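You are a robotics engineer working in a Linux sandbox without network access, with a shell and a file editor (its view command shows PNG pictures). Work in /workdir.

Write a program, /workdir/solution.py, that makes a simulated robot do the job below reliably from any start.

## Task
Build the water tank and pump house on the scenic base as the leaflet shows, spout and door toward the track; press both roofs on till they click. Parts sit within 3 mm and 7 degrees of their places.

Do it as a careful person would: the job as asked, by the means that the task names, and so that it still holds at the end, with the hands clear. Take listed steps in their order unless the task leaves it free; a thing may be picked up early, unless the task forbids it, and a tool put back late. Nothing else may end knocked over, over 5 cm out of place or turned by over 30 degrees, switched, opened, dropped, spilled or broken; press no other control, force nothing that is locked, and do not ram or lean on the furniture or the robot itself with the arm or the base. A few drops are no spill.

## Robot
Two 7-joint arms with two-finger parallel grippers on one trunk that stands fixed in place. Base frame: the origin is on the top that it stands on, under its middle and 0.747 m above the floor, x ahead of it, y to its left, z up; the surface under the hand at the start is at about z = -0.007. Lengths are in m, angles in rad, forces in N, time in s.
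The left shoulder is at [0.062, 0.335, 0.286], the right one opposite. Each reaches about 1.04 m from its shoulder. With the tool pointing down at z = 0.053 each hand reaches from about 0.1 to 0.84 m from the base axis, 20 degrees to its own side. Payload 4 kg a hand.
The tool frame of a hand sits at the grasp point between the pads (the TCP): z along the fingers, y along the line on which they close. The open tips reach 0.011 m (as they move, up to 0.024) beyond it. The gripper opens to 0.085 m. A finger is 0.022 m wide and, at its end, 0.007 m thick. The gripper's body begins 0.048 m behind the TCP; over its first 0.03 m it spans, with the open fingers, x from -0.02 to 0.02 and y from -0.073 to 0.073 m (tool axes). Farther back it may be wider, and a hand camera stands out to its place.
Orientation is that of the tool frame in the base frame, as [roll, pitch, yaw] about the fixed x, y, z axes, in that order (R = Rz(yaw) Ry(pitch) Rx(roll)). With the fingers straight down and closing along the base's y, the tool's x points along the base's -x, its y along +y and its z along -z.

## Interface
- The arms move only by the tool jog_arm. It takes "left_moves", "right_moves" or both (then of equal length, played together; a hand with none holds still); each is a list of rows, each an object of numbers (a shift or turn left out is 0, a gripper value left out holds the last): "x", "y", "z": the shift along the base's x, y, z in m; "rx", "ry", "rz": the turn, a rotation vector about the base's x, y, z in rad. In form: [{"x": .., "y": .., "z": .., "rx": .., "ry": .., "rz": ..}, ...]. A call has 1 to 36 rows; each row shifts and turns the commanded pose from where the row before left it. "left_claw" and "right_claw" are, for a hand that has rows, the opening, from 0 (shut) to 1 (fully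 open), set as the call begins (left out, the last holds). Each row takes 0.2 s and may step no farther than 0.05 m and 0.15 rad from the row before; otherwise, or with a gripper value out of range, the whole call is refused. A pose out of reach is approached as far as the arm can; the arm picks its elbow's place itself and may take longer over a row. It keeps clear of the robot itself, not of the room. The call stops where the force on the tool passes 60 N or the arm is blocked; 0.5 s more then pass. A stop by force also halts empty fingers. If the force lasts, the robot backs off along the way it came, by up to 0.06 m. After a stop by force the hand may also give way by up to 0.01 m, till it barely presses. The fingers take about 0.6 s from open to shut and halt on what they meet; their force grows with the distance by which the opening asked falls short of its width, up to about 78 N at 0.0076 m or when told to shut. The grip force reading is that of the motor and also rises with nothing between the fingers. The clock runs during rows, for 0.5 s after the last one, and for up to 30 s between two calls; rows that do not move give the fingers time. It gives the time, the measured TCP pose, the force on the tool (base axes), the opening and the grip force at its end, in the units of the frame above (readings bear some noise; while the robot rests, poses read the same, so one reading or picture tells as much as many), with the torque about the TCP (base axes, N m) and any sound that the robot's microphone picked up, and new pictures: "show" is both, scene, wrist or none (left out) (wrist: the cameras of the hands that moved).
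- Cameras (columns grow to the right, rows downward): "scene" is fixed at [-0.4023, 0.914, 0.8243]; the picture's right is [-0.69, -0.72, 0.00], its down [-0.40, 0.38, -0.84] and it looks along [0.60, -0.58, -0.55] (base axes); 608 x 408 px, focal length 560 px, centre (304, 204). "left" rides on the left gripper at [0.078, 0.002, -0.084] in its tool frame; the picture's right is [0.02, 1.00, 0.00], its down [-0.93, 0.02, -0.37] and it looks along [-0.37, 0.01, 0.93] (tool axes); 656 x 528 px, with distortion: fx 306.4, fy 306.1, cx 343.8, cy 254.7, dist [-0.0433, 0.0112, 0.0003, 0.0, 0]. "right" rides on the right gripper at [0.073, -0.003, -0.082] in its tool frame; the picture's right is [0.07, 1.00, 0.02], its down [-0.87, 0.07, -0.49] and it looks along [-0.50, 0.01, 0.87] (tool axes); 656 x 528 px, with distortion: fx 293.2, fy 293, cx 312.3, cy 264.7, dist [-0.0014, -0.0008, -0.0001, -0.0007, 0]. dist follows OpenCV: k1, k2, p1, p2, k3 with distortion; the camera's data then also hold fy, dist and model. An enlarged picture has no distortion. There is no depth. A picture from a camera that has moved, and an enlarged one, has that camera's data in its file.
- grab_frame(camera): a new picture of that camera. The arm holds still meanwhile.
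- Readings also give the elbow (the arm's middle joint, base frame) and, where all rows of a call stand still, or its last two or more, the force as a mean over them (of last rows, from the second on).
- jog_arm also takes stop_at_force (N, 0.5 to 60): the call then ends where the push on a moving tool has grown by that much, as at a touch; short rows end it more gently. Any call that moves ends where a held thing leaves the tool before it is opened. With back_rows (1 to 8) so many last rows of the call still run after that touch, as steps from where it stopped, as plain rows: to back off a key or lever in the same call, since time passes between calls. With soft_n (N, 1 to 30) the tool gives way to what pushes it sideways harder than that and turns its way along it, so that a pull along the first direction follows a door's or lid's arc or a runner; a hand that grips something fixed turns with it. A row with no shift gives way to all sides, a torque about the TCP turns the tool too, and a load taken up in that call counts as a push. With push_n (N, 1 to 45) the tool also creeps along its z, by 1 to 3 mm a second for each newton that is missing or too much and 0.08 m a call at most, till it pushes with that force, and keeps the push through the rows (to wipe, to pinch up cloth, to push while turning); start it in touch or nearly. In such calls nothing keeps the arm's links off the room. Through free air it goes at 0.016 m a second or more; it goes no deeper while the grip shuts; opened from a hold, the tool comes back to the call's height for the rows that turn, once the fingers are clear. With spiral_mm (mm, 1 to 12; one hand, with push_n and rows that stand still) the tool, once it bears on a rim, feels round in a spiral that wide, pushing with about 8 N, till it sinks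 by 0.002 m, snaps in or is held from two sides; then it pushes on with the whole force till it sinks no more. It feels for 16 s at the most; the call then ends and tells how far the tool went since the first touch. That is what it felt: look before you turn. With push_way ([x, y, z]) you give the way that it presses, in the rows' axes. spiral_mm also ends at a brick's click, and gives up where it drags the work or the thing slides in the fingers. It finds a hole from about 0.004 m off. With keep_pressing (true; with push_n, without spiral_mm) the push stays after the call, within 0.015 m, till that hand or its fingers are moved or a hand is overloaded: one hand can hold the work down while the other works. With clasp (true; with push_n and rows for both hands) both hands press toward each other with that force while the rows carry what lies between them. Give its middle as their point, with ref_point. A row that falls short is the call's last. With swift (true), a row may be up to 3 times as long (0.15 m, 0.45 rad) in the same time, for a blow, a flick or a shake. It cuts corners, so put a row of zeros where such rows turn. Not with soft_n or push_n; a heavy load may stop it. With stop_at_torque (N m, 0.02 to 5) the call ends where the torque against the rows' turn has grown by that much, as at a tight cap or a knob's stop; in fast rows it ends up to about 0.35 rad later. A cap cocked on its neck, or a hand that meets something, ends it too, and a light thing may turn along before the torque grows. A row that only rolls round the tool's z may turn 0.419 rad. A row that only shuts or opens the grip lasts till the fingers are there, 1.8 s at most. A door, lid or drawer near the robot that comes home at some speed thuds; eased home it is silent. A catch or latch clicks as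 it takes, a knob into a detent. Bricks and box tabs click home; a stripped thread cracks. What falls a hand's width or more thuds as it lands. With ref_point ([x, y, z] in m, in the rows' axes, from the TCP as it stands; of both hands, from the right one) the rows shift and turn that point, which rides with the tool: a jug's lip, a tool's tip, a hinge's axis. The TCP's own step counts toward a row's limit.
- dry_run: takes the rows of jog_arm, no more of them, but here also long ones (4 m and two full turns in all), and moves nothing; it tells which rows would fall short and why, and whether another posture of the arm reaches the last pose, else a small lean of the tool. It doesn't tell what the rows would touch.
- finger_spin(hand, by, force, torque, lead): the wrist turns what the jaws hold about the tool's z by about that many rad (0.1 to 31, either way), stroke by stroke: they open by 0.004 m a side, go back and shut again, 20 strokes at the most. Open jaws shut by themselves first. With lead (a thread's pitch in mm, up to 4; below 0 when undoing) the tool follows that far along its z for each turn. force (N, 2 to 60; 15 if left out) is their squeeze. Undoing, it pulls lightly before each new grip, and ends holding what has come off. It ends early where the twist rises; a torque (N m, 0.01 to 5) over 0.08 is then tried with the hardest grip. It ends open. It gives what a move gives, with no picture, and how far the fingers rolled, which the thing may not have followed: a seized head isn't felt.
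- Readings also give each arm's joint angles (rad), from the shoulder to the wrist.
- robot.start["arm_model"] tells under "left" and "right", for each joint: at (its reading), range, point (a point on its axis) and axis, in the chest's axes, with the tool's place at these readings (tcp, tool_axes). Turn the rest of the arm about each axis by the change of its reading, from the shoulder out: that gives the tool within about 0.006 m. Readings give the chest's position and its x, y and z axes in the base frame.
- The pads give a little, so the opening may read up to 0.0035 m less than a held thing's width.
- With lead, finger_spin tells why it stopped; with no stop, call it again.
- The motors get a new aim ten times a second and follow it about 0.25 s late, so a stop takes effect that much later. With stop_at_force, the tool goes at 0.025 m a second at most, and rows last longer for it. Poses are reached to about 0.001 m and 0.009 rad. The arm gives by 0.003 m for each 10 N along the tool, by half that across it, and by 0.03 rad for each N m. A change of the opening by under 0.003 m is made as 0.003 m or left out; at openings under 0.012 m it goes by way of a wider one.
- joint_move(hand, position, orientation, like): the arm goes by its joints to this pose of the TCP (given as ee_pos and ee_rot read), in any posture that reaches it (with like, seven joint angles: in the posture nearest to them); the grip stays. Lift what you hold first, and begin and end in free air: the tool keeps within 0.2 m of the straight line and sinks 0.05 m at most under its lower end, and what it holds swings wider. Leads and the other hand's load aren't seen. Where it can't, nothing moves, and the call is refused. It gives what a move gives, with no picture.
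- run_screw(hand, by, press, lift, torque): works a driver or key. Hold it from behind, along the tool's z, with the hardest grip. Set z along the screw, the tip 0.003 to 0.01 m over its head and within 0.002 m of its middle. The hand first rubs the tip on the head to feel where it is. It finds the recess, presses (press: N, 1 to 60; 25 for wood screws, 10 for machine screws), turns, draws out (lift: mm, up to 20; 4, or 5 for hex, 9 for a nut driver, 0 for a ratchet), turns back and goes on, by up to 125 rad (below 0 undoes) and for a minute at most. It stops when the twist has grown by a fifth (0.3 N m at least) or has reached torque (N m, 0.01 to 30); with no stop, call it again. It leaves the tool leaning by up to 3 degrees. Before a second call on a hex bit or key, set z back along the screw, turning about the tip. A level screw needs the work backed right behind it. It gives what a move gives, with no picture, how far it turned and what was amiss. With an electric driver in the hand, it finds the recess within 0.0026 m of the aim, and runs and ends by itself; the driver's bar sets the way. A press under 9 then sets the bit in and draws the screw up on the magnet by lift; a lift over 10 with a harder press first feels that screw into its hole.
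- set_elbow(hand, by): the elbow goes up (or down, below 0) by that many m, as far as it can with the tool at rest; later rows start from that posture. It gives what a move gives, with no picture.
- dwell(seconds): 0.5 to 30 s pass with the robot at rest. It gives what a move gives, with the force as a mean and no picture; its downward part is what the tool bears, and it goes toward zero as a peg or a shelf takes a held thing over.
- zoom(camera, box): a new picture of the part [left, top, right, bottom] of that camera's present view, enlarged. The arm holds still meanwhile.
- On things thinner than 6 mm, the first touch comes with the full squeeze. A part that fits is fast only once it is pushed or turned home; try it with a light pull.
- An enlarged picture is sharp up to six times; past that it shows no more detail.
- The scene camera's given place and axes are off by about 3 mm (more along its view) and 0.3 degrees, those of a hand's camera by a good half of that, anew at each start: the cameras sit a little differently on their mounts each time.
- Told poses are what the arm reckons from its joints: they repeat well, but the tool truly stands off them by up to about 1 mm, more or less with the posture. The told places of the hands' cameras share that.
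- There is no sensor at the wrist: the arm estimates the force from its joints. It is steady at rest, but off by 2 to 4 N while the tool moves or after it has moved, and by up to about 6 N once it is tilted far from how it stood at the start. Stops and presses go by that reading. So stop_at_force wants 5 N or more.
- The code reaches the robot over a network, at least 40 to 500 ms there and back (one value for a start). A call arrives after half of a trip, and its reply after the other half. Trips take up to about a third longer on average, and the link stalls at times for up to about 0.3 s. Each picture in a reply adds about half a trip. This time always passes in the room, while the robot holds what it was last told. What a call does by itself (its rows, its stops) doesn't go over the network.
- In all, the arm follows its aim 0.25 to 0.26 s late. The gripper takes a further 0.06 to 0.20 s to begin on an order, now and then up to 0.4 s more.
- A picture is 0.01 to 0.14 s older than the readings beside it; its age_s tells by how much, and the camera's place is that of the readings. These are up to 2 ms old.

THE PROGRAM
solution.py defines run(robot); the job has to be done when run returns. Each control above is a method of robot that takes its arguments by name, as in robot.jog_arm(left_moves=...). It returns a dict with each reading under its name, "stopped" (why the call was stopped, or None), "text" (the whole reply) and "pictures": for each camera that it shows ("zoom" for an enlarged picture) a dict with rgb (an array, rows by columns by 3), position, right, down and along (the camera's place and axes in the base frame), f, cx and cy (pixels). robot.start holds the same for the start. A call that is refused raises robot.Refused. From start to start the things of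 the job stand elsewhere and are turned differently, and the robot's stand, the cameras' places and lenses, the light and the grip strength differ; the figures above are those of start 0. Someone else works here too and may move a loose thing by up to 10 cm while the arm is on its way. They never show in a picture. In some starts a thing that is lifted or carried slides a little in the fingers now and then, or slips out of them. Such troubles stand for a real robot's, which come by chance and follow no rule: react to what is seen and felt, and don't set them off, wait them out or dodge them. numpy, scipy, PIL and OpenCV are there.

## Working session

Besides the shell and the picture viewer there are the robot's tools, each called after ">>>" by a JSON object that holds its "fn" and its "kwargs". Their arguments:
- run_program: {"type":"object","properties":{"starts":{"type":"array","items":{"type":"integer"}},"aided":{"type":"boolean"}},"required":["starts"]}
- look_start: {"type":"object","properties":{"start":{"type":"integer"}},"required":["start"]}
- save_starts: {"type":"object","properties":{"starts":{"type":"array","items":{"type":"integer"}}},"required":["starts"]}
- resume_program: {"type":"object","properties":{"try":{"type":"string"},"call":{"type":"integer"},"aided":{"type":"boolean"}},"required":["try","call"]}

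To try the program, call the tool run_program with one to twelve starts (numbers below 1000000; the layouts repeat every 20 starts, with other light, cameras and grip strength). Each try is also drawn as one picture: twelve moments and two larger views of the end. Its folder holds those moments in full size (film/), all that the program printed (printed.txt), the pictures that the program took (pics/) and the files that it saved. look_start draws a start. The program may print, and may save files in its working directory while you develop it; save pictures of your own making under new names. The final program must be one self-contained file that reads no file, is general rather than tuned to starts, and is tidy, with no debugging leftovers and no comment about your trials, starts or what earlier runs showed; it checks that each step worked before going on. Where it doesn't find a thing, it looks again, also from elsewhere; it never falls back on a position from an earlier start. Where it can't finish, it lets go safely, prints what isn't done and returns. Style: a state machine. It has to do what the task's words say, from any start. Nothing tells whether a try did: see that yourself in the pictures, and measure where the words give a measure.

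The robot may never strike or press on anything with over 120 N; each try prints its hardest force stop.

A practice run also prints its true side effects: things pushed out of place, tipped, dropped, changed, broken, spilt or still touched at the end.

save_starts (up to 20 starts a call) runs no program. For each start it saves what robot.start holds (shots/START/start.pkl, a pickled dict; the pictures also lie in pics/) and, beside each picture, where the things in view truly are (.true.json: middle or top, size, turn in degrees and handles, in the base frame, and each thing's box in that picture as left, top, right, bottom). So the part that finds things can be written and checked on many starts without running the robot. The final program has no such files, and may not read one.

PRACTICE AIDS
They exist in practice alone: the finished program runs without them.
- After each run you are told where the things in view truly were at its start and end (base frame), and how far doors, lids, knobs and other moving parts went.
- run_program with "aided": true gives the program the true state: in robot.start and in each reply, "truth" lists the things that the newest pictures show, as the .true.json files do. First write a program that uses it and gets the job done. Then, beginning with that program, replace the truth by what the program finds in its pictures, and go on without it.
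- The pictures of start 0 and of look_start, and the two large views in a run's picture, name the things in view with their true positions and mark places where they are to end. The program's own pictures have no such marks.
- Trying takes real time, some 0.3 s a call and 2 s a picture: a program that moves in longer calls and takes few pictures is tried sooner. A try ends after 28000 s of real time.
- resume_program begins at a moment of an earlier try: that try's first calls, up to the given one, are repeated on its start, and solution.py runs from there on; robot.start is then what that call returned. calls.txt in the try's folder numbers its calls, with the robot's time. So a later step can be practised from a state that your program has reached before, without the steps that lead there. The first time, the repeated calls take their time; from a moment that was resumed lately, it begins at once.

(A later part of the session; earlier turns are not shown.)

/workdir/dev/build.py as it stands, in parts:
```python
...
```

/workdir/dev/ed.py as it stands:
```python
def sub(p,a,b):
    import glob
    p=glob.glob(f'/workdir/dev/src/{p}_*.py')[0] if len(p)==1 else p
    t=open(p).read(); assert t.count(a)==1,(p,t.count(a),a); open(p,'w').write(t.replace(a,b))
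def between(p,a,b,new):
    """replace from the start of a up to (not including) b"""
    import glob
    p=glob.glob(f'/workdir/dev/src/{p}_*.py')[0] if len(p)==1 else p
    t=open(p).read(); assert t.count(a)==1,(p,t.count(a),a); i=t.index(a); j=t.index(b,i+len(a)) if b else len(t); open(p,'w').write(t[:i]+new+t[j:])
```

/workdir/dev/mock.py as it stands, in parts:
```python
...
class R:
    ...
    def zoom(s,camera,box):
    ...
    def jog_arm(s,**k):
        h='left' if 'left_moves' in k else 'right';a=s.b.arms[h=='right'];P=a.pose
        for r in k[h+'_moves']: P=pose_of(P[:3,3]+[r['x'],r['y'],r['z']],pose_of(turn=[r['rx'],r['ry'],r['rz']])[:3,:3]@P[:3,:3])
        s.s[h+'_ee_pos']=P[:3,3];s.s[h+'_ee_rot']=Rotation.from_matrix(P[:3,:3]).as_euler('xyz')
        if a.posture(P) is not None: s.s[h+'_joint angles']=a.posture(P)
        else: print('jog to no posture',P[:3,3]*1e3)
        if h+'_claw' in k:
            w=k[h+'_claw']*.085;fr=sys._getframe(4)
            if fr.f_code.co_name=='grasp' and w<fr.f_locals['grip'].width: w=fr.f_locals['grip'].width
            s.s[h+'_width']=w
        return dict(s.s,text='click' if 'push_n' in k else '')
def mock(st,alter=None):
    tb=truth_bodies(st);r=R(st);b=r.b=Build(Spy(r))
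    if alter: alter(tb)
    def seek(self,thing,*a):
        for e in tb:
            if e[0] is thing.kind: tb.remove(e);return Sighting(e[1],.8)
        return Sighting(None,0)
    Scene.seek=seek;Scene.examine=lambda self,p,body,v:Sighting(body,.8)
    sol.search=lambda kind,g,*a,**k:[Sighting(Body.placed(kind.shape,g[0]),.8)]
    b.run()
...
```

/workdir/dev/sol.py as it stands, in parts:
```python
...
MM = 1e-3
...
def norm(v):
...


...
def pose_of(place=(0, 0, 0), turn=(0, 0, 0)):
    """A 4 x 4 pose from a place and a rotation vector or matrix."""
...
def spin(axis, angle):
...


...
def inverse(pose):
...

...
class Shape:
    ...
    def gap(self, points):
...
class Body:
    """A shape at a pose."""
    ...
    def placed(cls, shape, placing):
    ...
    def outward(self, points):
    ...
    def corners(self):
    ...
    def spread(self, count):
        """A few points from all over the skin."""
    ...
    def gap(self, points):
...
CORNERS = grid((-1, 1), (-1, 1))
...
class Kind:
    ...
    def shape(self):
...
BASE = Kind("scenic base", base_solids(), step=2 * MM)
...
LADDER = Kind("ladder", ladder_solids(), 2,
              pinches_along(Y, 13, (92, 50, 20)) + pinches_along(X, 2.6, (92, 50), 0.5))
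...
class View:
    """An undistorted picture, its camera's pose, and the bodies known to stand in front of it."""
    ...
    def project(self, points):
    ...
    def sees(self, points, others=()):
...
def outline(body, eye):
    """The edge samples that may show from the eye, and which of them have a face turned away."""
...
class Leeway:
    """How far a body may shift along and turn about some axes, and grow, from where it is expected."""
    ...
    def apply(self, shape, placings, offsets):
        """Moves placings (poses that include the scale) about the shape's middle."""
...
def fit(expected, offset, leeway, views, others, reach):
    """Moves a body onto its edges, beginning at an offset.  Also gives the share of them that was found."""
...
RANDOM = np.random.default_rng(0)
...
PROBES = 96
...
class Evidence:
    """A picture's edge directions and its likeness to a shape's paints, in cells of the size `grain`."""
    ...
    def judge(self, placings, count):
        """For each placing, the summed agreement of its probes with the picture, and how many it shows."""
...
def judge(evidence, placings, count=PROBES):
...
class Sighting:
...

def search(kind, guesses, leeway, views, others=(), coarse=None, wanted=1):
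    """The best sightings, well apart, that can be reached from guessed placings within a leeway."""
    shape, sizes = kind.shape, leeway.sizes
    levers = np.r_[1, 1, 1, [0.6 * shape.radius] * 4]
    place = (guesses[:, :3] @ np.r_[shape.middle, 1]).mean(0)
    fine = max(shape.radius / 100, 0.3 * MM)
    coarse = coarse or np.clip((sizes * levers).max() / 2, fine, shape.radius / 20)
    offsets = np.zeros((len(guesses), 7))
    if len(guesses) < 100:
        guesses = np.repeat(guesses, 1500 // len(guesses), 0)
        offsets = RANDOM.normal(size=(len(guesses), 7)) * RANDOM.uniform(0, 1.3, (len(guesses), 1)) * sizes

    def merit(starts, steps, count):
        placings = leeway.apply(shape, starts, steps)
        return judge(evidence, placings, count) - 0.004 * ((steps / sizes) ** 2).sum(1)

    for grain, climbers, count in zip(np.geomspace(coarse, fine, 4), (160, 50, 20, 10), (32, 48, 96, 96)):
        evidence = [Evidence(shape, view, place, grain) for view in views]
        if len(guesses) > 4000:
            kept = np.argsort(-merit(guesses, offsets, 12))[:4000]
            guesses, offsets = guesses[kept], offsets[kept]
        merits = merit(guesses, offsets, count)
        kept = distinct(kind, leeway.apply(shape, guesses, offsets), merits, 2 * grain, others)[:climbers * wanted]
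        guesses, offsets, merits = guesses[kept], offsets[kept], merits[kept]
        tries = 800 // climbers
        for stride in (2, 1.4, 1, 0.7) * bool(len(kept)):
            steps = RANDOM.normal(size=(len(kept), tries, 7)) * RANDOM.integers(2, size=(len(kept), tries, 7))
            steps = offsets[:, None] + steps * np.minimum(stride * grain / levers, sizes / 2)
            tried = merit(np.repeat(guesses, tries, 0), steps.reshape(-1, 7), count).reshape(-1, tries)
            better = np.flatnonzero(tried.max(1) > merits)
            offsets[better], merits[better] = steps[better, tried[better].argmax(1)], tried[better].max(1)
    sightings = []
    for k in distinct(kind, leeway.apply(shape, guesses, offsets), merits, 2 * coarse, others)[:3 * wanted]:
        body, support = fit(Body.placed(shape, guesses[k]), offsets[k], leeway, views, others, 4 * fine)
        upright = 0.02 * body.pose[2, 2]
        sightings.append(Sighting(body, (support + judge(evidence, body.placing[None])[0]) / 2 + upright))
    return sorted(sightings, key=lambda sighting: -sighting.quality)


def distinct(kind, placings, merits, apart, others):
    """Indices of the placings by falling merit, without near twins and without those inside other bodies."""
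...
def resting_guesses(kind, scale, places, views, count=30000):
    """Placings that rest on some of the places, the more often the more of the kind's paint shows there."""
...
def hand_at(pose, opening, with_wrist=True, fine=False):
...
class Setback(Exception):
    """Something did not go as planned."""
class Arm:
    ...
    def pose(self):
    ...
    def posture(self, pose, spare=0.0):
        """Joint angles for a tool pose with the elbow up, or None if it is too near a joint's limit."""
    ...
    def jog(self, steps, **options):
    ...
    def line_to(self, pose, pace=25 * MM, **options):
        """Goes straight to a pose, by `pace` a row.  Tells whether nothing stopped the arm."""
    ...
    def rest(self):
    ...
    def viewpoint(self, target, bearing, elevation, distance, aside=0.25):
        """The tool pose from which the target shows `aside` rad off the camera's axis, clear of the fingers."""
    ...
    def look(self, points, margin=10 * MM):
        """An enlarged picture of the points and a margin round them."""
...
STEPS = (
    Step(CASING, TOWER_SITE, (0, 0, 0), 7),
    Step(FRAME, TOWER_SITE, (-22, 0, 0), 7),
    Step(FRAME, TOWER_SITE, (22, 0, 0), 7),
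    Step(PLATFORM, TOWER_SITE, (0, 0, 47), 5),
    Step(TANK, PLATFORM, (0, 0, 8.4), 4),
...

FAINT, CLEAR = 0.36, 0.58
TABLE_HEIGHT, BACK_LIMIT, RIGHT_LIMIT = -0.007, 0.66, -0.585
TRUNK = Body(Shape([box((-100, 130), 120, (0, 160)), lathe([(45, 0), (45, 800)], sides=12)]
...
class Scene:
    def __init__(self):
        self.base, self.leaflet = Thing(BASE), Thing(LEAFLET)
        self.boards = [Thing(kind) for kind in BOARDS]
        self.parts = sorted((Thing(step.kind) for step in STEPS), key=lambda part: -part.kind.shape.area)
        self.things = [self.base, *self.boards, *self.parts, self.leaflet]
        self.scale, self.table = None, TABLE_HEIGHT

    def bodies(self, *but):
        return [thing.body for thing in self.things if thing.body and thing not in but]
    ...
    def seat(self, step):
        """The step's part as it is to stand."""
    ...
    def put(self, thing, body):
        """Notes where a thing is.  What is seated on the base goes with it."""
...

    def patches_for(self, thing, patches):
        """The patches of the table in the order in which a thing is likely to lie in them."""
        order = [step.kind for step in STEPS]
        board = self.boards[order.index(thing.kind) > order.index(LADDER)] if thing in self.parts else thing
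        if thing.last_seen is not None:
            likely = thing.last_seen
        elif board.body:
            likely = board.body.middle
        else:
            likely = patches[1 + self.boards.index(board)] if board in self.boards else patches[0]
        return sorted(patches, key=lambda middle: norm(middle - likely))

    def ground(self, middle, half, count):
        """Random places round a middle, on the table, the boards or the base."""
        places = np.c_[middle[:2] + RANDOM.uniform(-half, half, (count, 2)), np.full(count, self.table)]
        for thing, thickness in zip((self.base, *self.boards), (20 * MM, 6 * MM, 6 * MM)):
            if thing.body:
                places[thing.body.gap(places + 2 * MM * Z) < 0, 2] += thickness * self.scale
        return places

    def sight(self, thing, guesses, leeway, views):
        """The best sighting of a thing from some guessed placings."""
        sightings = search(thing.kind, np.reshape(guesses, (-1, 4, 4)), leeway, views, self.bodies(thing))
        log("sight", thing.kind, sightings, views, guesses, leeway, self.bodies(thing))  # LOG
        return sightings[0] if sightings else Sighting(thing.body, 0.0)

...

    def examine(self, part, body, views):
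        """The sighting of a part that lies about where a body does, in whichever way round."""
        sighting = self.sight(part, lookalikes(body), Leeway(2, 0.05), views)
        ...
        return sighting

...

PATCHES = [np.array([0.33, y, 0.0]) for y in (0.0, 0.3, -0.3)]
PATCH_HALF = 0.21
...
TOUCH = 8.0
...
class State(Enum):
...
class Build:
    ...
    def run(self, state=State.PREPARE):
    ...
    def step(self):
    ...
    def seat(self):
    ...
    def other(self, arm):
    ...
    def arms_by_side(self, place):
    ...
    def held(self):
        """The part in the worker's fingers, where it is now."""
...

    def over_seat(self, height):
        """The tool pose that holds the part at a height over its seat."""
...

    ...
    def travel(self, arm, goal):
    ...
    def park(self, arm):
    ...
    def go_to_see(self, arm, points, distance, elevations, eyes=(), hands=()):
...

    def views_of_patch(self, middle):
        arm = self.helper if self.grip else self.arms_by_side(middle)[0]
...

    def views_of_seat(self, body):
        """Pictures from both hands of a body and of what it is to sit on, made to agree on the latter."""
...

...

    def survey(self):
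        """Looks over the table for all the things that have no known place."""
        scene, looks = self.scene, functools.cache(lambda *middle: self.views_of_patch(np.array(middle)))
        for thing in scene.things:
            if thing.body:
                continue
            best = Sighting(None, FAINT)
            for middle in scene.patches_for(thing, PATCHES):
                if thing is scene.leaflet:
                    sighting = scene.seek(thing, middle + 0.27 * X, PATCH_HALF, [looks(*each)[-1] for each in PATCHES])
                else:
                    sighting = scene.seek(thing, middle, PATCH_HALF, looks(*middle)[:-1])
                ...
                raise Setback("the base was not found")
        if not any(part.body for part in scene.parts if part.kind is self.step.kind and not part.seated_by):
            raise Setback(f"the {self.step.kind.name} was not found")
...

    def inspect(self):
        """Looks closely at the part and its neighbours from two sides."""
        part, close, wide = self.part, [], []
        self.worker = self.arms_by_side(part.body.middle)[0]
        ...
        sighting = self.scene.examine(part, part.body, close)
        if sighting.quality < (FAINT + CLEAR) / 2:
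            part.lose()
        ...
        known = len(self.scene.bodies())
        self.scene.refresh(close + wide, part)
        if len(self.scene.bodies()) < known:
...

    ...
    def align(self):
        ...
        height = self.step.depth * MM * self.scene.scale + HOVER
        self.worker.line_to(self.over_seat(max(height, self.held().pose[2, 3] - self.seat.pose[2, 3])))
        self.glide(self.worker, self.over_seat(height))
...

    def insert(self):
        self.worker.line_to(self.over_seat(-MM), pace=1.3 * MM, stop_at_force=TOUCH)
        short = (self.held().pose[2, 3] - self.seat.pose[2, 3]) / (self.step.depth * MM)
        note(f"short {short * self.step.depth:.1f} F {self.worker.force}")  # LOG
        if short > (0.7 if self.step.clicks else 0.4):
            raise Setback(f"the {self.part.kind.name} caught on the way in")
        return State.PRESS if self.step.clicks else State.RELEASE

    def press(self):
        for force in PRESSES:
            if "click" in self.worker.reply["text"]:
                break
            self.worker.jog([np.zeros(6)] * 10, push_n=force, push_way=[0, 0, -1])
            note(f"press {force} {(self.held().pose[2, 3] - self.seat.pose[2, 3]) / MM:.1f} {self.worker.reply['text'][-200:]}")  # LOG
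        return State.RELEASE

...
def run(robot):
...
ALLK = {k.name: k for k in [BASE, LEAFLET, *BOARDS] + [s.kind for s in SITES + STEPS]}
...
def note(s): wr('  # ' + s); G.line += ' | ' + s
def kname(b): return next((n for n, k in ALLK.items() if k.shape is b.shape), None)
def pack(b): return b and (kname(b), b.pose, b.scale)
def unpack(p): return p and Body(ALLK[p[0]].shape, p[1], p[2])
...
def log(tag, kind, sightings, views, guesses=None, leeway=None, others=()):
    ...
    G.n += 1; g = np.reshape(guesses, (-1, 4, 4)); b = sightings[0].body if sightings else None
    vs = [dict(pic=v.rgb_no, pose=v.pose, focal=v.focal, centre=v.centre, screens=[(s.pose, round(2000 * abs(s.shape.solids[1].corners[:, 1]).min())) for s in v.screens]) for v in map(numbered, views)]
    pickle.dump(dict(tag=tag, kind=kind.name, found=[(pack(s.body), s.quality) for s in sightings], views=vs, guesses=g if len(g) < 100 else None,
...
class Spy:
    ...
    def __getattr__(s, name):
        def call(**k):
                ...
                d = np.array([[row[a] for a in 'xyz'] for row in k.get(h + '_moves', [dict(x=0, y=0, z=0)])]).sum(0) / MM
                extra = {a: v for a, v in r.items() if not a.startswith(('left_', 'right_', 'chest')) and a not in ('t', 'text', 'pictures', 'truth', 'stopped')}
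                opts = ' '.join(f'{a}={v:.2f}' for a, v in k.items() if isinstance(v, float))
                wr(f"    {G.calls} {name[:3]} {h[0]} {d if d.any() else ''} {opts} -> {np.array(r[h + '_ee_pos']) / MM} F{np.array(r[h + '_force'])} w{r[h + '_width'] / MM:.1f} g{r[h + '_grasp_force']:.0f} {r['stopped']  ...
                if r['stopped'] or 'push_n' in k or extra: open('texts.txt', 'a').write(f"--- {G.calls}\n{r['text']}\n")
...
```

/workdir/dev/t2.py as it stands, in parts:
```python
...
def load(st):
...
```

```bash
cd /workdir/runs/008_start1 && ls pics | grep png | sed -n '1,8p;$p' | tr '\n' ' '; grep -v -E '^    [0-9]+ joi|^    [0-9]+ jog .  (left|right)_claw' log.txt | cut -c1-170 | sed -n '1,135p'
```

```text
000_left.png 000_right.png 000_scene.png 002_left.png 004_right.png 010_zoom.png 016_zoom.png 021_zoom.png 255_zoom.png PREPARE call 4 t=0 real=3 pipe casing
    5 jog r [ 0.   0.  63.4]  -> [372.6 -46.7 360.3] F[-0.2  0.5 -1.3] w85.1 g0  {"right joints allow a turn about the tool's z of": [6.283, -0.698]}
  m1 pads pads g1 p1+1 q=0.67 moved [ 0.1 -0.1 -0.7] [ 0.  0. -0.] 
    10 jog l [ 0.   0.  11.7]  -> [483.  434.6 360.3] F[-0.6 -0.1  2.1] w85.1 g0  {"left joints allow a turn about the tool's z of": [6.109, -1.047]}
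  m2 pads pads g1 p2+1 q=0.67 moved [-1.3  1.1  0.3] [0. 0. 0.] 
SURVEY call 14 t=27 real=20 pipe casing
  m3 sight scenic base g20000 p3+8 q=0.74 0.74 0.52  err [ 0.2 -0.  -0.5] yaw -0.2 tilt 0/0
  m4 sight tank parts board g20000 p12+8 q=0.70 0.50 0.47  err [ 0.3  0.4 -0.7] yaw -0.3 tilt 0/0
  m5 sight house parts board g20000 p21+8 q=0.70 0.47 0.47  err [-0.5 -0.1 -0.1] yaw 0.2 tilt 0/0
  m6 sight water tank g30000 p12+8 q=0.87 0.87 0.86  err [ 0.1  0.9 -0.5] yaw 0.3 tilt 0/0
  m7 sight water tank g24 p12+8 q=0.87 0.87 0.83  err [ 0.1  0.9 -0.5] yaw 0.3 tilt 0/0
  m8 sight water tank g1 p12+8 q=0.87 0.87 0.87 moved [-0.  0. -0.] [ 0.  -0.  -0.8] err [ 0.1  0.9 -0.5] yaw 0.3 tilt 0/0
  m9 sight tank platform g30000 p12+8 q=0.59 0.57 0.49  err [ -67.1 -298.5   11.4] yaw -10.1 tilt 3/0
  m10 sight tank platform g24 p12+8 q=0.59 0.59 0.58  err [ -67.1 -298.5   11.4] yaw -10.1 tilt 3/0
  m11 sight gabled roof g30000 p21+8 q=0.76 0.76 0.75  err [-0.4  0.1 -0.3] yaw 0.3 tilt 0/0
  m12 sight gabled roof g24 p21+8 q=0.76  err [-0.4  0.1 -0.3] yaw 0.3 tilt 0/0
  m13 sight round roof g30000 p12+8 q=0.77 0.41 0.30  err [-0.1 -0.1 -0.3] yaw 8.9 tilt 0/0
  m14 sight round roof g24 p12+8 q=0.77  err [-0.1 -0.1 -0.3] yaw 9.6 tilt 0/0
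  m15 sight timber frame g30000 p12+8 q=0.69 0.69 0.69  err [-0.4 -0.1 -0.2] yaw -0.2 tilt 0/0
  m16 sight timber frame g24 p12+8 q=0.70 0.70 0.70  err [-0.4 -0.1 -0.2] yaw -0.2 tilt 0/0
  m17 sight timber frame g30000 p12+8 q=0.69 0.68 0.68  err [ 0.3  0.2 -0.1] yaw 0.6 tilt 0/0
  m18 sight timber frame g24 p12+8 q=0.70 0.70 0.70  err [ 0.3  0.2 -0.1] yaw 0.6 tilt 0/0
  m19 sight pipe casing g30000 p12+8 q=0.89 0.88 0.80  err [-0.1  0.1 -0.7] yaw -0.1 tilt 0/0
  m20 sight pipe casing g24 p12+8 q=0.89 0.88 0.88  err [-0.1  0.1 -0.7] yaw -0.1 tilt 0/0
  m21 sight pipe casing g1 p12+8 q=0.89 0.89 0.89 moved [-0.  0. -0.] [ 0.  0. -0.] err [-0.1  0.1 -0.7] yaw -0.1 tilt 0/0
  m22 sight ladder g30000 p12+8 q=0.47 0.47 0.44  err [  -1.  -153.   -33.2] yaw 87.4 tilt 92/0
  m23 sight ladder g24 p12+8 q=0.51 0.48 0.47  err [  -1.1 -154.3  -36. ] yaw -89.7 tilt 89/0
  m24 sight ladder g30000 p3+8 q=0.68 0.67 0.52  err [ 78.5 -91.5 -48.2] yaw -0.3 tilt 90/0
  m25 sight ladder g24 p3+8 q=0.68 0.68 0.67  err [ 78.8 -91.5 -48.2] yaw -0.3 tilt 90/0
  m26 sight door wall g30000 p21+8 q=0.77 0.77 0.77  err [-0.6  0.5 -0.3] yaw -0.2 tilt 1/0
  m27 sight door wall g24 p21+8 q=0.77 0.77 0.68  err [-0.6  0.5 -0.3] yaw -0.2 tilt 1/0
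  m28 sight two-window wall g30000 p21+8 q=0.73 0.73 0.55  err [-1.3 -0.3 -0.7] yaw 0.3 tilt 0/0
  m29 sight two-window wall g24 p21+8 q=0.73 0.73  err [-1.3 -0.3 -0.7] yaw 0.3 tilt 0/0
  m30 sight end wall g30000 p21+8 q=0.77 0.75 0.75  err [-0.7  0.6 -0.3] yaw 0.0 tilt 0/0
  m31 sight end wall g24 p21+8 q=0.78 0.76 0.62  err [-0.7  0.6 -0.3] yaw 0.0 tilt 0/0
  m32 sight end wall g30000 p21+8 q=0.75 0.75  err [-0.3  0.4 -0.5] yaw 0.1 tilt 0/0
  m33 sight end wall g24 p21+8 q=0.75 0.68 0.65  err [-0.3  0.4 -0.5] yaw 0.1 tilt 0/0
  m34 sight chimney g30000 p21+8 q=0.78 0.78 0.78  err [-0.2  0.1 -0.1] yaw -0.0 tilt 0/0
  m35 sight chimney g24 p21+8 q=0.78 0.78 0.53  err [-0.2  0.1 -0.1] yaw -0.0 tilt 0/0
  m36 sight leaflet g20000 p11+3 q=0.44 0.37 0.32  err [-85.3 283.9  -0.3] yaw 3.3 tilt 0/0
  m37 sight leaflet g20000 p11+3 q=0.39 0.39 0.37  err [-90.1 198.   -0.1] yaw 3.0 tilt 0/0
  m38 sight leaflet g20000 p11+3 q=0.55 0.55 0.53  err [-114.1 -494.1    0.1] yaw 94.0 tilt 0/0
CHOOSE call 56 t=86 real=139 pipe casing
INSPECT call 56 t=86 real=139 pipe casing
  m39 sight pipe casing g24 p30+2 q=0.92 0.92 0.80  err [ 0.4 -0.1 -0.6] yaw -0.0 tilt 0/0
  m40 sight pipe casing g1 p30+2 q=0.92 moved [-0. -0.  0.] [-0.  0.  0.] err [ 0.4 -0.1 -0.6] yaw -0.0 tilt 0/0
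  m41 sight timber frame g1 p31+1 q=0.77 0.77 moved [0.6 0.6 0.6] [ 0.  -0.   0.3] err [0.2 0.5 0.4] yaw 0.1 tilt 0/0
  m42 sight timber frame g1 p31+2 q=0.71 0.55 moved [ 0.4 -0.2 -0.4] [ 0.  -0.  -0.1] err [ 0.7  0.  -0.5] yaw 0.5 tilt 0/0
PLAN call 65 t=134 real=170 pipe casing
  # l c1.4 w18+12 z36 o2 t15
TAKE call 65 t=134 real=170 pipe casing
  m43 sight pipe casing g1 p34+1 q=0.94 0.94 0.94 moved [0.3 0.1 0.7] [-0.  -0.1 -0.1] err [0.6 0.  0.1] yaw -0.1 tilt 0/0
    70 jog l [ -6.1   0.4 -23.2] stop_at_force=12.00 -> [259.3 454.7  75.3] F[ 1.5 -1.3 -0.3] w29.7 g0  {"left joints allow a turn about the tool's z of": [4.189, -5.236]
    71 jog l [ -5.1   0.3 -20.1] stop_at_force=8.00 -> [254.1 455.1  54.5] F[2.6 0.6 1.5] w29.7 g0  {"left joints allow a turn about the tool's z of": [4.189, -5.236]}
    74 jog l [ 0.  0. 40.] stop_at_force=12.00 -> [254.  455.1  95.3] F[ 1.8 -0.8  0.9] w17.6 g33  {"left joints allow a turn about the tool's z of": [4.189, -5.236]}
CARRY call 74 t=153 real=183 pipe casing
    75 jog l [ 0.  0. 30.] stop_at_force=12.00 -> [253.6 455.  124.8] F[ 1.9 -1.3 -0.3] w17.6 g33  {"left joints allow a turn about the tool's z of": [4.189, -5.236]}
    78 jog r [  0.3   0.  -15. ] stop_at_force=12.00 -> [315.1  11.3 219.8] F[ 0.6  1.5 -0.9] w85.1 g0  {"right joints allow a turn about the tool's z of": [6.283, -1.571
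  m44 sight scenic base g1 p36+1 q=0.68 0.68 moved [-0.6  0.8 -0.7] [ 0.   0.  -0.1] err [-0.4  0.8 -1.2] yaw -0.3 tilt 0/0
  m45 sight pipe casing g1 p35+2 q=0.84 0.84 0.84 moved [-0.9  0.1  0.2] [ 0.1 -0.5 -1.1] err [-0.3  0.2 -0.4] yaw -1.2 tilt 0/0
ALIGN call 82 t=170 real=206 pipe casing
    83 jog l [ 1.2  0.6 -0. ]  -> [387.8  74.1 129.4] F[ 1.9 -0.6 -0.1] w17.6 g34  {"left joints allow a turn about the tool's z of": [4.712, -3.142]}
    84 jog l [ -0.2   0.5 -45.6] stop_at_force=12.00 -> [387.7  75.4  83.8] F[ 1.4 -1.   0.2] w17.6 g33  {"left joints allow a turn about the tool's z of": [4.712, -3.142
  m46 register tank footings g1 p37+1 q=0.73 moved [ 0.9 -0.7  1.6] [ 0. -0.  0.] 
  m47 register tank footings g1 p38+1 q=0.65 moved [-0.2  0.1 -0.2] [-0.  0.  0.] 
  m48 sight pipe casing g1 p37+2 q=0.86 0.85 0.85 moved [ 0.7 -0.3  0.3] [0.3 0.5 1.2] err [-0.3 -0.1  0.7] yaw -0.2 tilt 0/1
  # miss 1.5
    88 jog l [-0.4 -0.9  1. ]  -> [387.1  73.8  84.1] F[ 2.1 -1.9  1.3] w17.6 g33  {"left joints allow a turn about the tool's z of": [4.712, -3.142]}
INSERT call 88 t=182 real=216 pipe casing
    89 jog l [  0.3   0.5 -10.8] stop_at_force=8.00 -> [387.7  74.9  74.2] F[ 0.1 -2.2  1.9] w17.6 g33  {"left joints allow a turn about the tool's z of": [4.538, -3.142]
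  # short -0.1 F [ 0.1 -2.2  1.9]
RELEASE call 89 t=184 real=219 pipe casing
    91 jog l [11.7  0.  43.5]  -> [398.8  75.2 117.4] F[ 1.9 -1.6  0.5] w22.4 g0  {"left joints allow a turn about the tool's z of": [4.712, -3.142]}
CHECK call 91 t=188 real=221 pipe casing
  m49 register tank footings g1 p39+1 q=0.73 moved [-0.   0.1 -0.2] [ 0. -0.  0.] 
  m50 register tank footings g1 p40+1 q=0.65 moved [-1.1  0.8 -1.8] [-0.  0.  0.] 
  m51 sight pipe casing g1 p39+2 q=0.86 0.85 0.85 moved [0.3 0.  0.1] [0.  0.1 0. ] err [-0.1  0.1  0.6] yaw -0.3 tilt 0/0
  # check q0.86 [0.3 0.  0.1] 0.1
SUM pipe casing | l c1.4 w18+12 z36 o2 t15 | miss 1.5 | short -0.1 F [ 0.1 -2.2  1.9] | check q0.86 [0.3 0.  0.1] 0.1
CHOOSE call 95 t=190 real=225 timber frame
INSPECT call 95 t=190 real=225 timber frame
  m52 sight timber frame g24 p41+2 q=0.73 0.73  err [-0.2 -0.  -0.5] yaw -0.3 tilt 0/0
  m53 sight tank parts board g1 p42+1 q=0.67 moved [ 0.3 -1.4 -0.5] [ 0.  -0.   0.1] err [ 0.7 -1.  -1.2] yaw -0.2 tilt 0/0
  m54 sight water tank g1 p42+2 q=0.87 0.87 moved [0.5 0.1 0.1] [ 0.  -0.  -0.2] err [ 0.6  0.9 -0.5] yaw 0.1 tilt 0/0
  m55 sight tank platform g1 p42+1 q=0.52 0.51 0.51 moved [-5.6  1.1 -0.4] [-0.   0.   2.5] err [ -72.7 -297.4   11. ] yaw -7.7 tilt 3/0
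  m56 sight round roof g1 p42+1 q=0.73 0.72 0.72 moved [0.4 0.5 0.3] [-0.  -0.   0.6] err [0.2 0.4 0.1] yaw 10.1 tilt 0/0
  m57 sight timber frame g1 p43+3 q=0.70 moved [-0.5  0.4 -0.2] [-0.  -0.  -0.2] err [ 0.2  0.5 -0.7] yaw 0.3 tilt 0/0
PLAN call 105 t=215 real=245 timber frame
  # l c0.2 w52+12 z38 o0 t0
TAKE call 105 t=215 real=245 timber frame
  m58 sight timber frame g1 p45+1 q=0.76 0.76 0.55 moved [0.3 0.2 1. ] [0. 0. 0.] err [0.1 0.2 0.4] yaw -0.3 tilt 0/0
    110 jog l [  0.1   0.5 -24.3] stop_at_force=12.00 -> [304.4 331.7  79.7] F[-0.1 -1.   2.5] w63.3 g0  {"left joints allow a turn about the tool's z of": [5.934, -3.491
    111 jog l [  0.7  -0.5 -19.6] stop_at_force=8.00 -> [305.3 330.7  60.8] F[ 1.  -2.1 -0.1] w63.3 g0  {"left joints allow a turn about the tool's z of": [5.934, -3.142]
    114 jog l [ 0.  0. 40.] stop_at_force=12.00 -> [305.7 330.7 101.3] F[-0.1 -0.8  1.3] w50.7 g33  {"left joints allow a turn about the tool's z of": [6.109, -3.491]}
CARRY call 114 t=239 real=262 timber frame
    115 jog l [ 0.  0. 30.] stop_at_force=12.00 -> [305.6 331.1 130.5] F[ 2.2 -1.9 -0.6] w50.7 g33  {"left joints allow a turn about the tool's z of": [6.109, -1.92]}
  m59 sight scenic base g1 p47+1 q=0.69 0.69 0.69 moved [-1.   0.2  0.1] [ 0.  -0.   0.2] err [-0.6  0.4  0.3] yaw -0.1 tilt 0/0
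  m60 sight timber frame g1 p46+2 q=0.75 0.75 moved [-0.2 -0.3 -1.3] [-0.5 -0.4  0.1] err [ 0.3 -0.4  0.5] yaw 0.0 tilt 1/1
ALIGN call 121 t=253 real=283 timber frame
    122 jog l [-0.9  0.1 -0. ]  -> [383.   95.6 143.9] F[ 0.8 -0.7  0.3] w50.7 g32  {"left joints allow a turn about the tool's z of": [3.142, -5.236]}
    123 jog l [ -0.4   0.3 -58.2] stop_at_force=12.00 -> [381.7  95.8  84.8] F[ 1.7 -1.6 -1.3] w50.7 g33  {"left joints allow a turn about the tool's z of": [3.142, -5.06
  m61 register tank footings g1 p48+1 q=0.67 moved [ 0.9 -0.3  0.1] [ 0.  0. -0.] 
  m62 register tank footings g1 p49+1 q=0.67 moved [ 0.1  0.7 -0.7] [-0.  0. -0.] 
  m63 sight timber frame g1 p48+2 q=0.69 0.69 moved [-0.1 -0.1  0.2] [-0.   0.3  0.2] err [-0.3  0.1  0.5] yaw -0.1 tilt 0/0
  # miss 1.4
    127 jog l [ 1.2 -0.5  0.3]  -> [383.6  95.1  86.4] F[ 1.4 -0.3  0.1] w50.7 g33  {"left joints allow a turn about the tool's z of": [3.142, -5.061]}
INSERT call 127 t=266 real=294 timber frame
    128 jog l [ -0.3   0.6 -12.7] stop_at_force=8.00 -> [383.3  96.1  74.6] F[ 2.4 -1.7  1.8] w50.7 g32 stopped in row 10 (left hand): the force on the tool changed by as
  # short -0.1 F [ 2.4 -1.7  1.8]
RELEASE call 128 t=269 real=298 timber frame
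    130 jog l [ 0.2 -0.4 45. ]  -> [383.2  95.5 119.6] F[ 0.1 -2.3  0. ] w55.7 g0  {"left joints allow a turn about the tool's z of": [3.142, -5.236]}
CHECK call 130 t=272 real=300 timber frame
  m64 register tank footings g1 p50+1 q=0.67 moved [ 0.3 -0.3 -0.1] [ 0.  0. -0.] 
  m65 register tank footings g1 p51+1 q=0.67 moved [-0.7  1.  -0.8] [ 0.  0. -0.] 
  m66 sight timber frame g1 p50+2 q=0.69 0.69 0.63 moved [-0.1  0.4 -0.1] [-0.1  0.2 -0.1] err [ 0.2 -0.3  0.7] yaw -0.2 tilt 0/0
  # check q0.69 [-0.1  0.4 -0.1] 0.2
SUM timber frame | l c0.2 w52+12 z38 o0 t0 | miss 1.4 | short -0.1 F [ 2.4 -1.7  1.8] | check q0.69 [-0.1  0.4 -0.1] 0.2
CHOOSE call 134 t=273 real=305 timber frame
INSPECT call 134 t=273 real=305 timber frame
  m67 sight timber frame g24 p52+2 q=0.74 0.56 0.48  err [-0.   0.1 -0.2] yaw 0.4 tilt 0/0
  m68 sight tank parts board g1 p55+1 q=0.67 0.66 0.64 moved [-0.3  2.4  0.5] [-0.  -0.  -0.2] err [ 0.4  1.4 -0.6] yaw -0.4 tilt 0/0
  m69 sight water tank g1 p53+2 q=0.89 moved [-0.3 -0.2  0.2] [ 0.  -0.   0.1] err [ 0.3  0.7 -0.3] yaw 0.1 tilt 0/0
  m70 sight round roof g1 p55+1 q=0.70 0.70 moved [-0.3 -0.3  0. ] [-0.   0.  -0.2] err [-0.1  0.2  0.1] yaw 9.9 tilt 0/0
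PLAN call 144 t=292 real=319 timber frame
  # l c0.1 w52+12 z38 o0 t0
TAKE call 144 t=292 real=319 timber frame
  m71 sight timber frame g1 p56+1 q=0.74 0.74 0.44 moved [0.4 0.6 0.8] [0.1 0.1 0. ] err [0.3 0.7 0.6] yaw 0.4 tilt 0/0
    149 jog l [  0.5   0.3 -24. ] stop_at_force=12.00 -> [312.9 386.4  80.4] F[ 0.9 -1.9  2. ] w63.3 g0  {"left joints allow a turn about the tool's z of": [5.76, -3.316]
    150 jog l [  0.5   0.3 -20.1] stop_at_force=8.00 -> [313.7 386.5  60.9] F[ 1.2 -1.9  1.2] w63.3 g0  {"left joints allow a turn about the tool's z of": [5.76, -3.142]}
    153 jog l [ 0.  0. 40.] stop_at_force=12.00 -> [314.7 386.7 101.2] F[ 1.8 -2.6  0. ] w50.7 g32  {"left joints allow a turn about the tool's z of": [6.109, -3.491]}
CARRY call 153 t=311 real=334 timber frame
    154 jog l [ 0.  0. 30.] stop_at_force=12.00 -> [315.  386.4 130.9] F[ 2.6 -2.4 -0.3] w50.7 g33  {"left joints allow a turn about the tool's z of": [6.109, -3.491]}
  m72 sight scenic base g1 p58+1 q=0.68 0.68 0.67 moved [-1.3  1.2 -0.5] [0. 0. 0.] err [-0.7  1.  -0.3] yaw -0.1 tilt 0/0
  m73 sight timber frame g1 p57+2 q=0.73 0.73 moved [-0.3  0.5 -1.4] [ 0.1 -0.1  0. ] err [ 0.1 -0.2 -0. ] yaw -0.0 tilt 0/0
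ALIGN call 160 t=325 real=357 timber frame
```

```bash
cd /workdir/runs/008_start1 && ls pics/*zoom.png | wc -l; sed -i 's/ {"[lr].*//' log.txt; sed -n '/^ALIGN call 160/,/^RECOVER/p' log.txt | cut -c1-260; cut -c1-400 texts.txt | grep -A12 -E '^--- 167' | grep -v -E '^right|^chest'; sed -n 44,60p calls.txt | tr '\n' ';'
```

```text
83
ALIGN call 160 t=325 real=357 timber frame
    161 jog l [-0.6  0.8  0. ]  -> [381.2  53.1 144.5] F[-0.5  0.3  0. ] w50.7 g32 
    162 jog l [ -0.5  -0.  -59.2] stop_at_force=12.00 -> [380.7  52.8  84.7] F[0.1 0.3 2. ] w50.7 g33 
  m74 register tank footings g1 p59+1 q=0.55 moved [ 1.2 -0.5  0.6] [-0.  0. -0.] 
  m75 register tank footings g1 p60+1 q=0.56 moved [ 0.3  0.2 -0.2] [ 0.  0. -0.] 
  m76 sight timber frame g1 p59+2 q=0.74 moved [0.3 0.1 0. ] [-0.   0.2  0. ] err [0.5 0.4 0.1] yaw 0.0 tilt 0/0
  # miss 1.5
    166 jog l [ 0.8 -0.3  0.6]  -> [380.5  53.2  85.9] F[ 0.  -2.3  2.3] w50.7 g33 
INSERT call 166 t=338 real=368 timber frame
    167 jog l [  1.   -0.7 -11.9] stop_at_force=8.00 -> [381.6  52.9  80.1] F[ 2.5 -1.2  1.3] w50.7 g32 stopped in row 9 (left hand): the force on the tool changed by as much as was asked; the commanded pose now lies on the row's line, as far along as the tool
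  # short 5.1 F [ 2.5 -1.2  1.3]
RECOVER call 167 t=340 real=371 timber frame
--- 167
t: 340.1
left_ee_pos: [0.3816, 0.0529, 0.0801]
left_ee_rot: [-3.136, -0.002, -1.611]
left_force: [2.5, -1.2, 1.3]
left_moment: [0.19, 0.19, 0.19]
left_width: 0.0507
left_grasp_force: 32.4
left_joint angles: [0.686, 0.581, -0.031, 1.901, 0.031, 0.656, 0.873]
left_elbow: [0.242, 0.188, 0.6378]
44 76.9 s joint_move;45 78.3 s dwell;46 78.5 s zoom;47 79.0 s zoom;48 79.4 s zoom;49 79.8 s zoom;50 85.8 s joint_move;51 87.1 s dwell;52 87.4 s zoom;53 87.8 s zoom;54 88.2 s zoom;55 88.6 s zoom;56 89.0 s zoom;57 124.5 s joint_move;58 128.4 s joint_move;59 129.7 s dwell;60 130.0 s zoom;
```

```bash
cd /workdir/dev && cat > rv.py <<'E'
"""Helpers to revisit measurements of a run.  rv.py RUN m1 m2 ... draws them (mN:k for view k; pN for a raw picture)."""
import sys,pickle,glob,time,functools
import sol; from sol import *
np.set_printoptions(precision=2,suppress=True,linewidth=200)
def rundir(r): return r if '/' in str(r) else sorted(glob.glob(f'/workdir/runs/*{r}*' if '_' not in str(r) else f'/workdir/runs/*{r}'))[-1]
@functools.cache
def pics(r): return sorted(glob.glob(rundir(r)+'/pics/*zoom.png'),key=lambda f:int(f.split('/')[-1].split('_')[0]))
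def pic(r,n): return cv2.imread(pics(r)[n-1])[...,::-1].copy()
def M(r,n):
    d=pickle.load(open(f'{rundir(r)}/m/{n}.pkl','rb'))
    d['views']=[View(pic(r,v['pic']),v['pose'],v['focal'],v['centre'],[hand_at(p,w*MM,False) for p,w in v['screens']]) for v in d['views']]
    d['found']=[Sighting(unpack(b),q) for b,q in d['found']];d['others']=[unpack(o) for o in d['others']];d['kind']=ALLK[d['kind']];d['leeway']=d['leeway'] and Leeway(**d['leeway'])
    return type('M',(),d)
def paint(v,bodies=(),others=(),gam=.7):
    im=(255*(v.rgb[...,::-1]/255.)**gam).astype('u1').copy()
    for b in bodies:
        i,rim=outline(b,v.eye); w=b.outward(b.shape.edge_point[i]); s=v.sees(w,(b,*others))
        for p in v.project(w[s]): cv2.circle(im,tuple(int(round(a*16)) for a in p),12,(255,0,255),-1,cv2.LINE_AA,4)
    return im[::-1,::-1].copy()
def sheet(ims,n=3,k=.7):
    ims=[cv2.resize(i,(int(656*k),int(528*k)),interpolation=cv2.INTER_AREA) for i in ims];n=min(n,len(ims));ims+=[0*ims[0]]*(-len(ims)%n)
    cv2.imwrite('/tmp/o.png',np.vstack([np.hstack(ims[i:i+n]) for i in range(0,len(ims),n)]))
if __name__=='__main__':
    r=sys.argv[1];ims=[];k=.7;n=3
    for a in sys.argv[2:]:
        if a[0]=='k': k=float(a[1:])
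        elif a[0]=='n': n=int(a[1:])
        elif a[0]=='r': r=a[1:]
        elif a[0]=='p': ims.append(paint(View(pic(r,int(a[1:])),None,0,0)))
        else:
            m=M(r,a[1:].split(':')[0]);vs=[m.views[int(j)] for j in a.split(':')[1:]] or m.views
            ims+=[paint(v,[s.body for s in m.found[:1]],m.others) for v in vs]
    sheet(ims,n,k)
E
python3 rv.py 008_start1 p11 p20 p29 m48 m44 k.6
```

```text
(no output)
```

View /tmp/o.png

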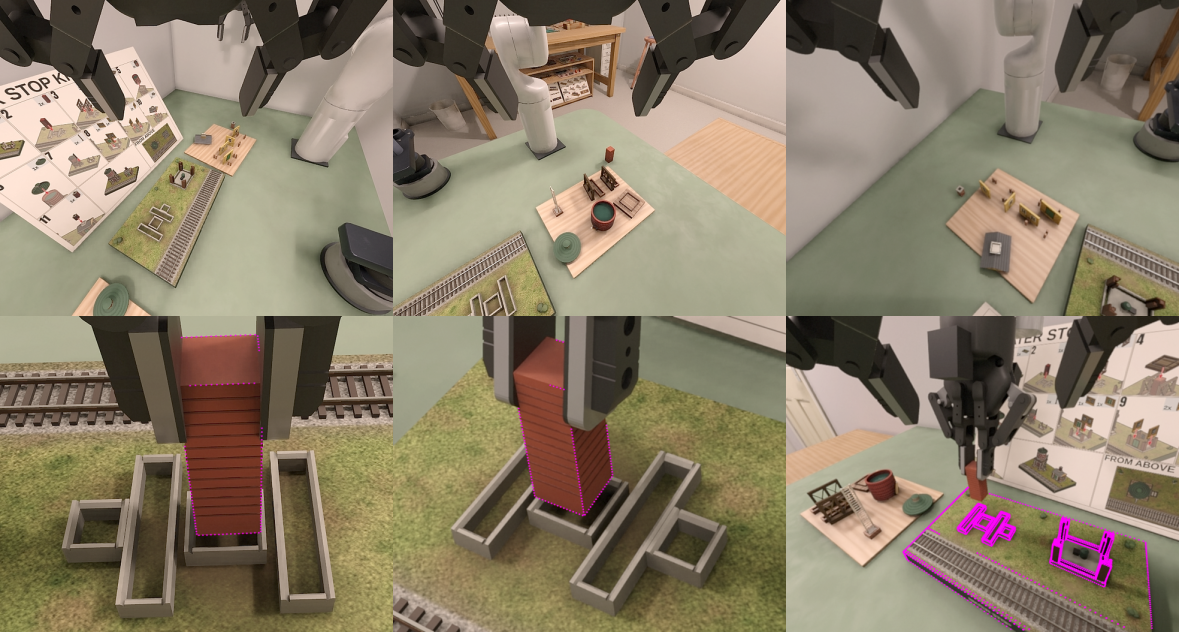

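```bash
cd /workdir/dev && python3 - <<'E'
from ed import *
sub('z',"not a.startswith(('left_', 'right_', 'chest'))","not a.startswith(('left', 'right', 'chest'))")
sub('z',"{r['stopped'] or ''} {extra","{(r['stopped'] or '')[8:110]} {extra")
sub('z',"""g{r[h + '_grasp_force']:.0f} ""","""g{r[h + '_grasp_force']:.0f} {' '.join(l for l in r['text'].splitlines() if 'sound' in l or 'heard' in l)} """)
between('d','def search(','    shape, sizes = kind','''def search(kind, guesses, leeway, views, others=(), blanks=()):
    """The best few sightings that can be reached from guessed placings within a leeway.

    What already showed in `blanks`, views of the same ground without the thing, does not count.
    """
''')
sub('d','coarse = coarse or np.clip','coarse = np.clip')
sub('d','''    def merit(starts, steps, count):
        placings = leeway.apply(shape, starts, steps)
        return judge(evidence, placings, count) - 0.004 * ((steps / sizes) ** 2).sum(1)
''','''    def mimicry(placings, count=PROBES):
        return 0.8 * np.maximum(judge(background, placings, count) - 0.15, 0) if blanks else np.zeros(len(placings))

    def merit(starts, steps, count):
        placings = leeway.apply(shape, starts, steps)
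        return judge(evidence, placings, count) - mimicry(placings, count) - 0.004 * ((steps / sizes) ** 2).sum(1)
''')
sub('d','''        evidence = [Evidence(shape, view, place, grain) for view in views]
        if len(guesses) > 4000''','''        evidence, background = ([Evidence(shape, view, place, grain) for view in each] for each in (views, blanks))
        if len(guesses) > 4000''')
sub('d','[:climbers * wanted]','[:climbers]')
between('d','    for k in distinct(kind, leeway.apply(shape, guesses, offsets), merits, 2 * coarse','    return sorted(sightings','''    for k in distinct(kind, leeway.apply(shape, guesses, offsets), merits, 2 * coarse, others)[:3]:
        body, support = fit(Body.placed(shape, guesses[k]), offsets[k], leeway, views, others, 4 * fine)
        placing, upright = body.placing[None], 0.02 * body.pose[2, 2]
        sightings.append(Sighting(body, (support + judge(evidence, placing)[0]) / 2 - mimicry(placing)[0] + upright))
''')
between('f','    def ground(self','    def examine','''    def sight(self, thing, guesses, leeway, views, blanks=()):
        """The best sighting of a thing from some guessed placings."""
        sightings = search(thing.kind, np.reshape(guesses, (-1, 4, 4)), leeway, views, self.bodies(thing), blanks)
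        log("sight", thing.kind, sightings, views, guesses, leeway, self.bodies(thing))  # LOG
        return sightings[0] if sightings else Sighting(thing.body, 0.0)

    def seek(self, thing, middle, views):
        """The best sighting of a thing that rests on the table or on a board, in the patch round a middle."""
        places = self.places(middle)
        if thing is self.base:
            leeway = Leeway((30, 30, 1), (0, 0, 0.3)) if self.scale else Leeway((30, 30, 10), (0, 0, 0.3), 0.08)
            return self.sight(thing, resting_guesses(BASE, self.scale or 1.0, places, views), leeway, views)
        if thing in self.boards:
            guesses = resting_guesses(thing.kind, self.scale, places, views)
            return self.sight(thing, guesses, Leeway((30, 30, 1), (0, 0, 0.3)), views)
        for board in self.boards:
            if board.body:
                places[board.body.gap(places + 2 * MM * Z) < 0, 2] += 6 * MM * self.scale
        places = places[self.base.body.gap(places + 2 * MM * Z) > 0]
        return self.seek_part(thing, places, views, self.bodies(*self.boards))

    def seek_on_base(self, part, views):
        base = self.base.body
        places = base.outward(RANDOM.uniform(base.shape.corners.min(0), base.shape.corners.max(0), (20000, 3))
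                              * [1, 1, 0])
        blanks = [replace(view, pose=base.pose @ view.pose) for view in self.bare_base]
        return self.seek_part(part, places, views, self.bodies(self.base, *self.boards), blanks)

    def seek_part(self, part, places, views, masks, blanks=()):
        masked = [replace(view, screens=view.screens + masks) for view in views]
        guesses = resting_guesses(part.kind, self.scale, places, masked)
        rough = self.sight(part, guesses, Leeway((10, 10, 3), (0.1, 0.1, 0.5)), masked, blanks)
        return Sighting(self.examine(part, rough.body, views).body, rough.quality) if rough.quality > FAINT else rough

    def seek_leaflet(self, views):
        behind = self.base.body.pose @ pose_of((0, 0.2, -20 * MM * self.scale))
        return self.sight(self.leaflet, behind, Leeway((50, 50, 1), (0, 0, 0.2)), views)

    def places(self, middle, count=60000):
        return np.c_[middle[:2] + RANDOM.uniform(-PATCH_HALF, PATCH_HALF, (count, 2)), np.full(count, self.table)]

''')
between('f','    def patches_for','    def sight(','''    def patches_for(self, thing):
        """The numbers of the table's patches, in the order in which a thing is likely to lie in them."""
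        order = [step.kind for step in STEPS]
        board = self.boards[order.index(thing.kind) > order.index(LADDER)] if thing in self.parts else thing
        if thing.last_seen is not None:
            likely = thing.last_seen
        elif board.body:
            likely = board.body.middle
        else:
            likely = PATCHES[self.things.index(board)]
        return np.argsort(norm(PATCHES - likely))

''')
sub('f','FAINT, CLEAR = 0.36, 0.58\n','FAINT, CLEAR = 0.36, 0.6\nPATCHES, PATCH_HALF = np.array([(0.33, y, 0.0) for y in (0.0, 0.3, -0.3)]), 0.21\n')
sub('f','''        self.scale, self.table = None, TABLE_HEIGHT
''','''        self.scale, self.table = None, TABLE_HEIGHT
        self.bare_base = []
''')
between('h','PATCHES = ','SQUEEZE','')
between('h','    def views_of_patch','    def views_of_seat','''    def views_of_patch(self, number):
        middle = PATCHES[number]
        arm = self.helper if self.grip else self.arms_by_side(middle)[0]
        self.park(self.other(arm))
        square, views = np.c_[CORNERS, np.zeros(4)] * PATCH_HALF / 2, []
        for _ in range(2):
            self.go_to_see(arm, middle + square + 0.03 * Z, 0.39, (1.05,), [view.eye for view in views])
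            views += [arm.look(middle + tile + square, 15 * MM) for tile in square]
        return views

    def find_leaflet(self):
        """The leaflet is only in the way; till it is found, the arms keep out of the back of the table."""
        arm, scene = self.helper if self.grip else self.arms[0], self.scene
        self.park(self.other(arm))
        self.travel(arm, arm.viewpoint(np.array([0.58, 0, 0.12]), -0.1 * arm.side, 0.75, 0.42))
        arm.rest()
        sighting = scene.seek_leaflet([arm.look(scene.base.body.corners, 1.0)])
        scene.leaflet.body = sighting.body if sighting.quality > FAINT else None

''')
between('h','    def survey(self)','        if not any(part.body for part in scene.parts','''    def survey(self):
        """Looks over the table for all the things that have no known place."""
        scene, views = self.scene, functools.cache(self.views_of_patch)
        for thing in [thing for thing in scene.things if not thing.body]:
            if thing is scene.leaflet:
                self.find_leaflet()
            else:
                scene.find(thing, views)
            if not scene.base.body:
                raise Setback("the base was not found")
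''')
sub('f','''    def seek(self''','''    def find(self, thing, views_of):
        """Seeks a thing patch by patch; `views_of` gives the views of a patch."""
        best = Sighting(None, FAINT)
        for number in map(int, self.patches_for(thing)):
            sightings = [best, self.seek(thing, PATCHES[number], views_of(number))]
            if number == 0 and thing in self.parts:
                sightings.append(self.seek_on_base(thing, views_of(number)))
            best = max(sightings, key=lambda sighting: sighting.quality)
            if best.quality > CLEAR:
                break
        if best.body:
            self.put(thing, best.body)
            if thing is self.base and not self.bare_base:
                self.bare_base = [replace(view, pose=inverse(best.body.pose) @ view.pose, screens=[])
                                  for view in views_of(0)]

    def seek(self''')
sub('f','self.things = [self.base, *self.boards, *self.parts, self.leaflet]','self.things = [self.base, self.leaflet, *self.boards, *self.parts]')
sub('f','PATCHES[self.things.index(board)]','PATCHES[[self.base, *self.boards].index(board)]')
between('h','        part, close, wide = self.part','        if sighting.quality < (FAINT','''        part, close = self.part, []
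        self.worker = self.arms_by_side(part.body.middle)[0]
        self.park(self.helper)
        for elevations in ((0.8, 1.0), (1.0, 1.2)):
            self.go_to_see(self.worker, part.body.spread(40), 0.24, elevations, [view.eye for view in close])
            close.append(self.worker.look(part.body.corners, 35 * MM))
        wide = self.worker.look(part.body.corners, 0.15)
        sighting = self.scene.examine(part, part.body, close)
''')
sub('h','close + wide, part','[*close, wide], part')
between('h','    def insert(self)','    def press','''    def insert(self):
        """Lowers the part into its seat, and feels for the way in if it bears on the rim."""
        allowed = (0.7 if self.step.clicks else 0.4) * self.step.depth * MM
        self.worker.line_to(self.over_seat(-MM), pace=1.3 * MM, stop_at_force=TOUCH)
        note(f"short {self.height() / MM:.1f}")  # LOG
        if self.height() > allowed:
            self.worker.jog([np.zeros(6)] * 2, push_n=TOUCH, push_way=[0, 0, -1], spiral_mm=2.0)
            note(f"spiral {self.height() / MM:.1f}")  # LOG
        if self.height() > allowed:
            raise Setback(f"the {self.part.kind.name} caught on the way in")
        return State.PRESS if self.step.clicks else State.RELEASE

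''')
sub('h','''    def over_seat(''','''    def height(self):
        return self.held().pose[2, 3] - self.seat.pose[2, 3]

    def over_seat(''')
sub('h','max(height, self.held().pose[2, 3] - self.seat.pose[2, 3])','max(height, self.height())')
sub('h','''{(self.held().pose[2, 3] - self.seat.pose[2, 3]) / MM:.1f} {self.worker.reply['text'][-200:]}''','{self.height() / MM:.1f}')
sub('z',"screens=[(s.pose, round(2000 * abs(s.shape.solids[1].corners[:, 1]).min())) for s in v.screens])","screens=[(s.pose, round(2000 * abs(s.shape.solids[1].corners[:, 1]).min())) for s in v.screens if not kname(s)], masks=[pack(s) for s in v.screens if kname(s)])")
sub('rv.py',"for p,w in v['screens']])","for p,w in v['screens']]+[unpack(s) for s in v.get('masks',[])])")
sub('mock.py',"Scene.seek=seek;","Scene.seek=Scene.seek_on_base=seek;Scene.seek_leaflet=lambda s,v:seek(s,s.leaflet);")
sub('mock.py',"        else: print('jog to no posture',P[:3,3]*1e3)","        else:\n            j=next((j for j in(a.posture(P@spin(Z,q)) for q in(.7,-.7)) if j is not None),None)\n            if j is None: print('jog to no posture',P[:3,3]*1e3)\n            else: s.s[h+'_joint angles']=j")
E
python3 build.py setbacks=2;  python3 mock.py 2 3 4 5 6 7 8 9 2>&1 | cut -c1-100 | tail -30; python3 build.py verbose=1 setbacks=3 limit=2400
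```

```text
1919 lines
survey: there is no clear way
survey: there is no clear way
Traceback (most recent call last):
  File "/workdir/dev/mock.py", line 49, in <module>
    for st in map(int,sys.argv[1:]): t=time.time();mock(st);print(st,'%.0fs'%(time.time()-t),G.calls
                                                   ~~~~^^^^
  File "/workdir/dev/mock.py", line 46, in mock
    b.run()
    ~~~~~^^
  File "/workdir/dev/sol.py", line 1495, in run
    log_state(self, state)  # LOG
    ~~~~~~~~~^^^^^^^^^^^^^
  File "/workdir/dev/sol.py", line 1876, in log_state
    if time.time() - G.t0 > CFG.get('limit', 3000) or (state is State.RECOVER and b.setbacks >= CFG.
                                                                                                    
KeyboardInterrupt
1921 lines
```

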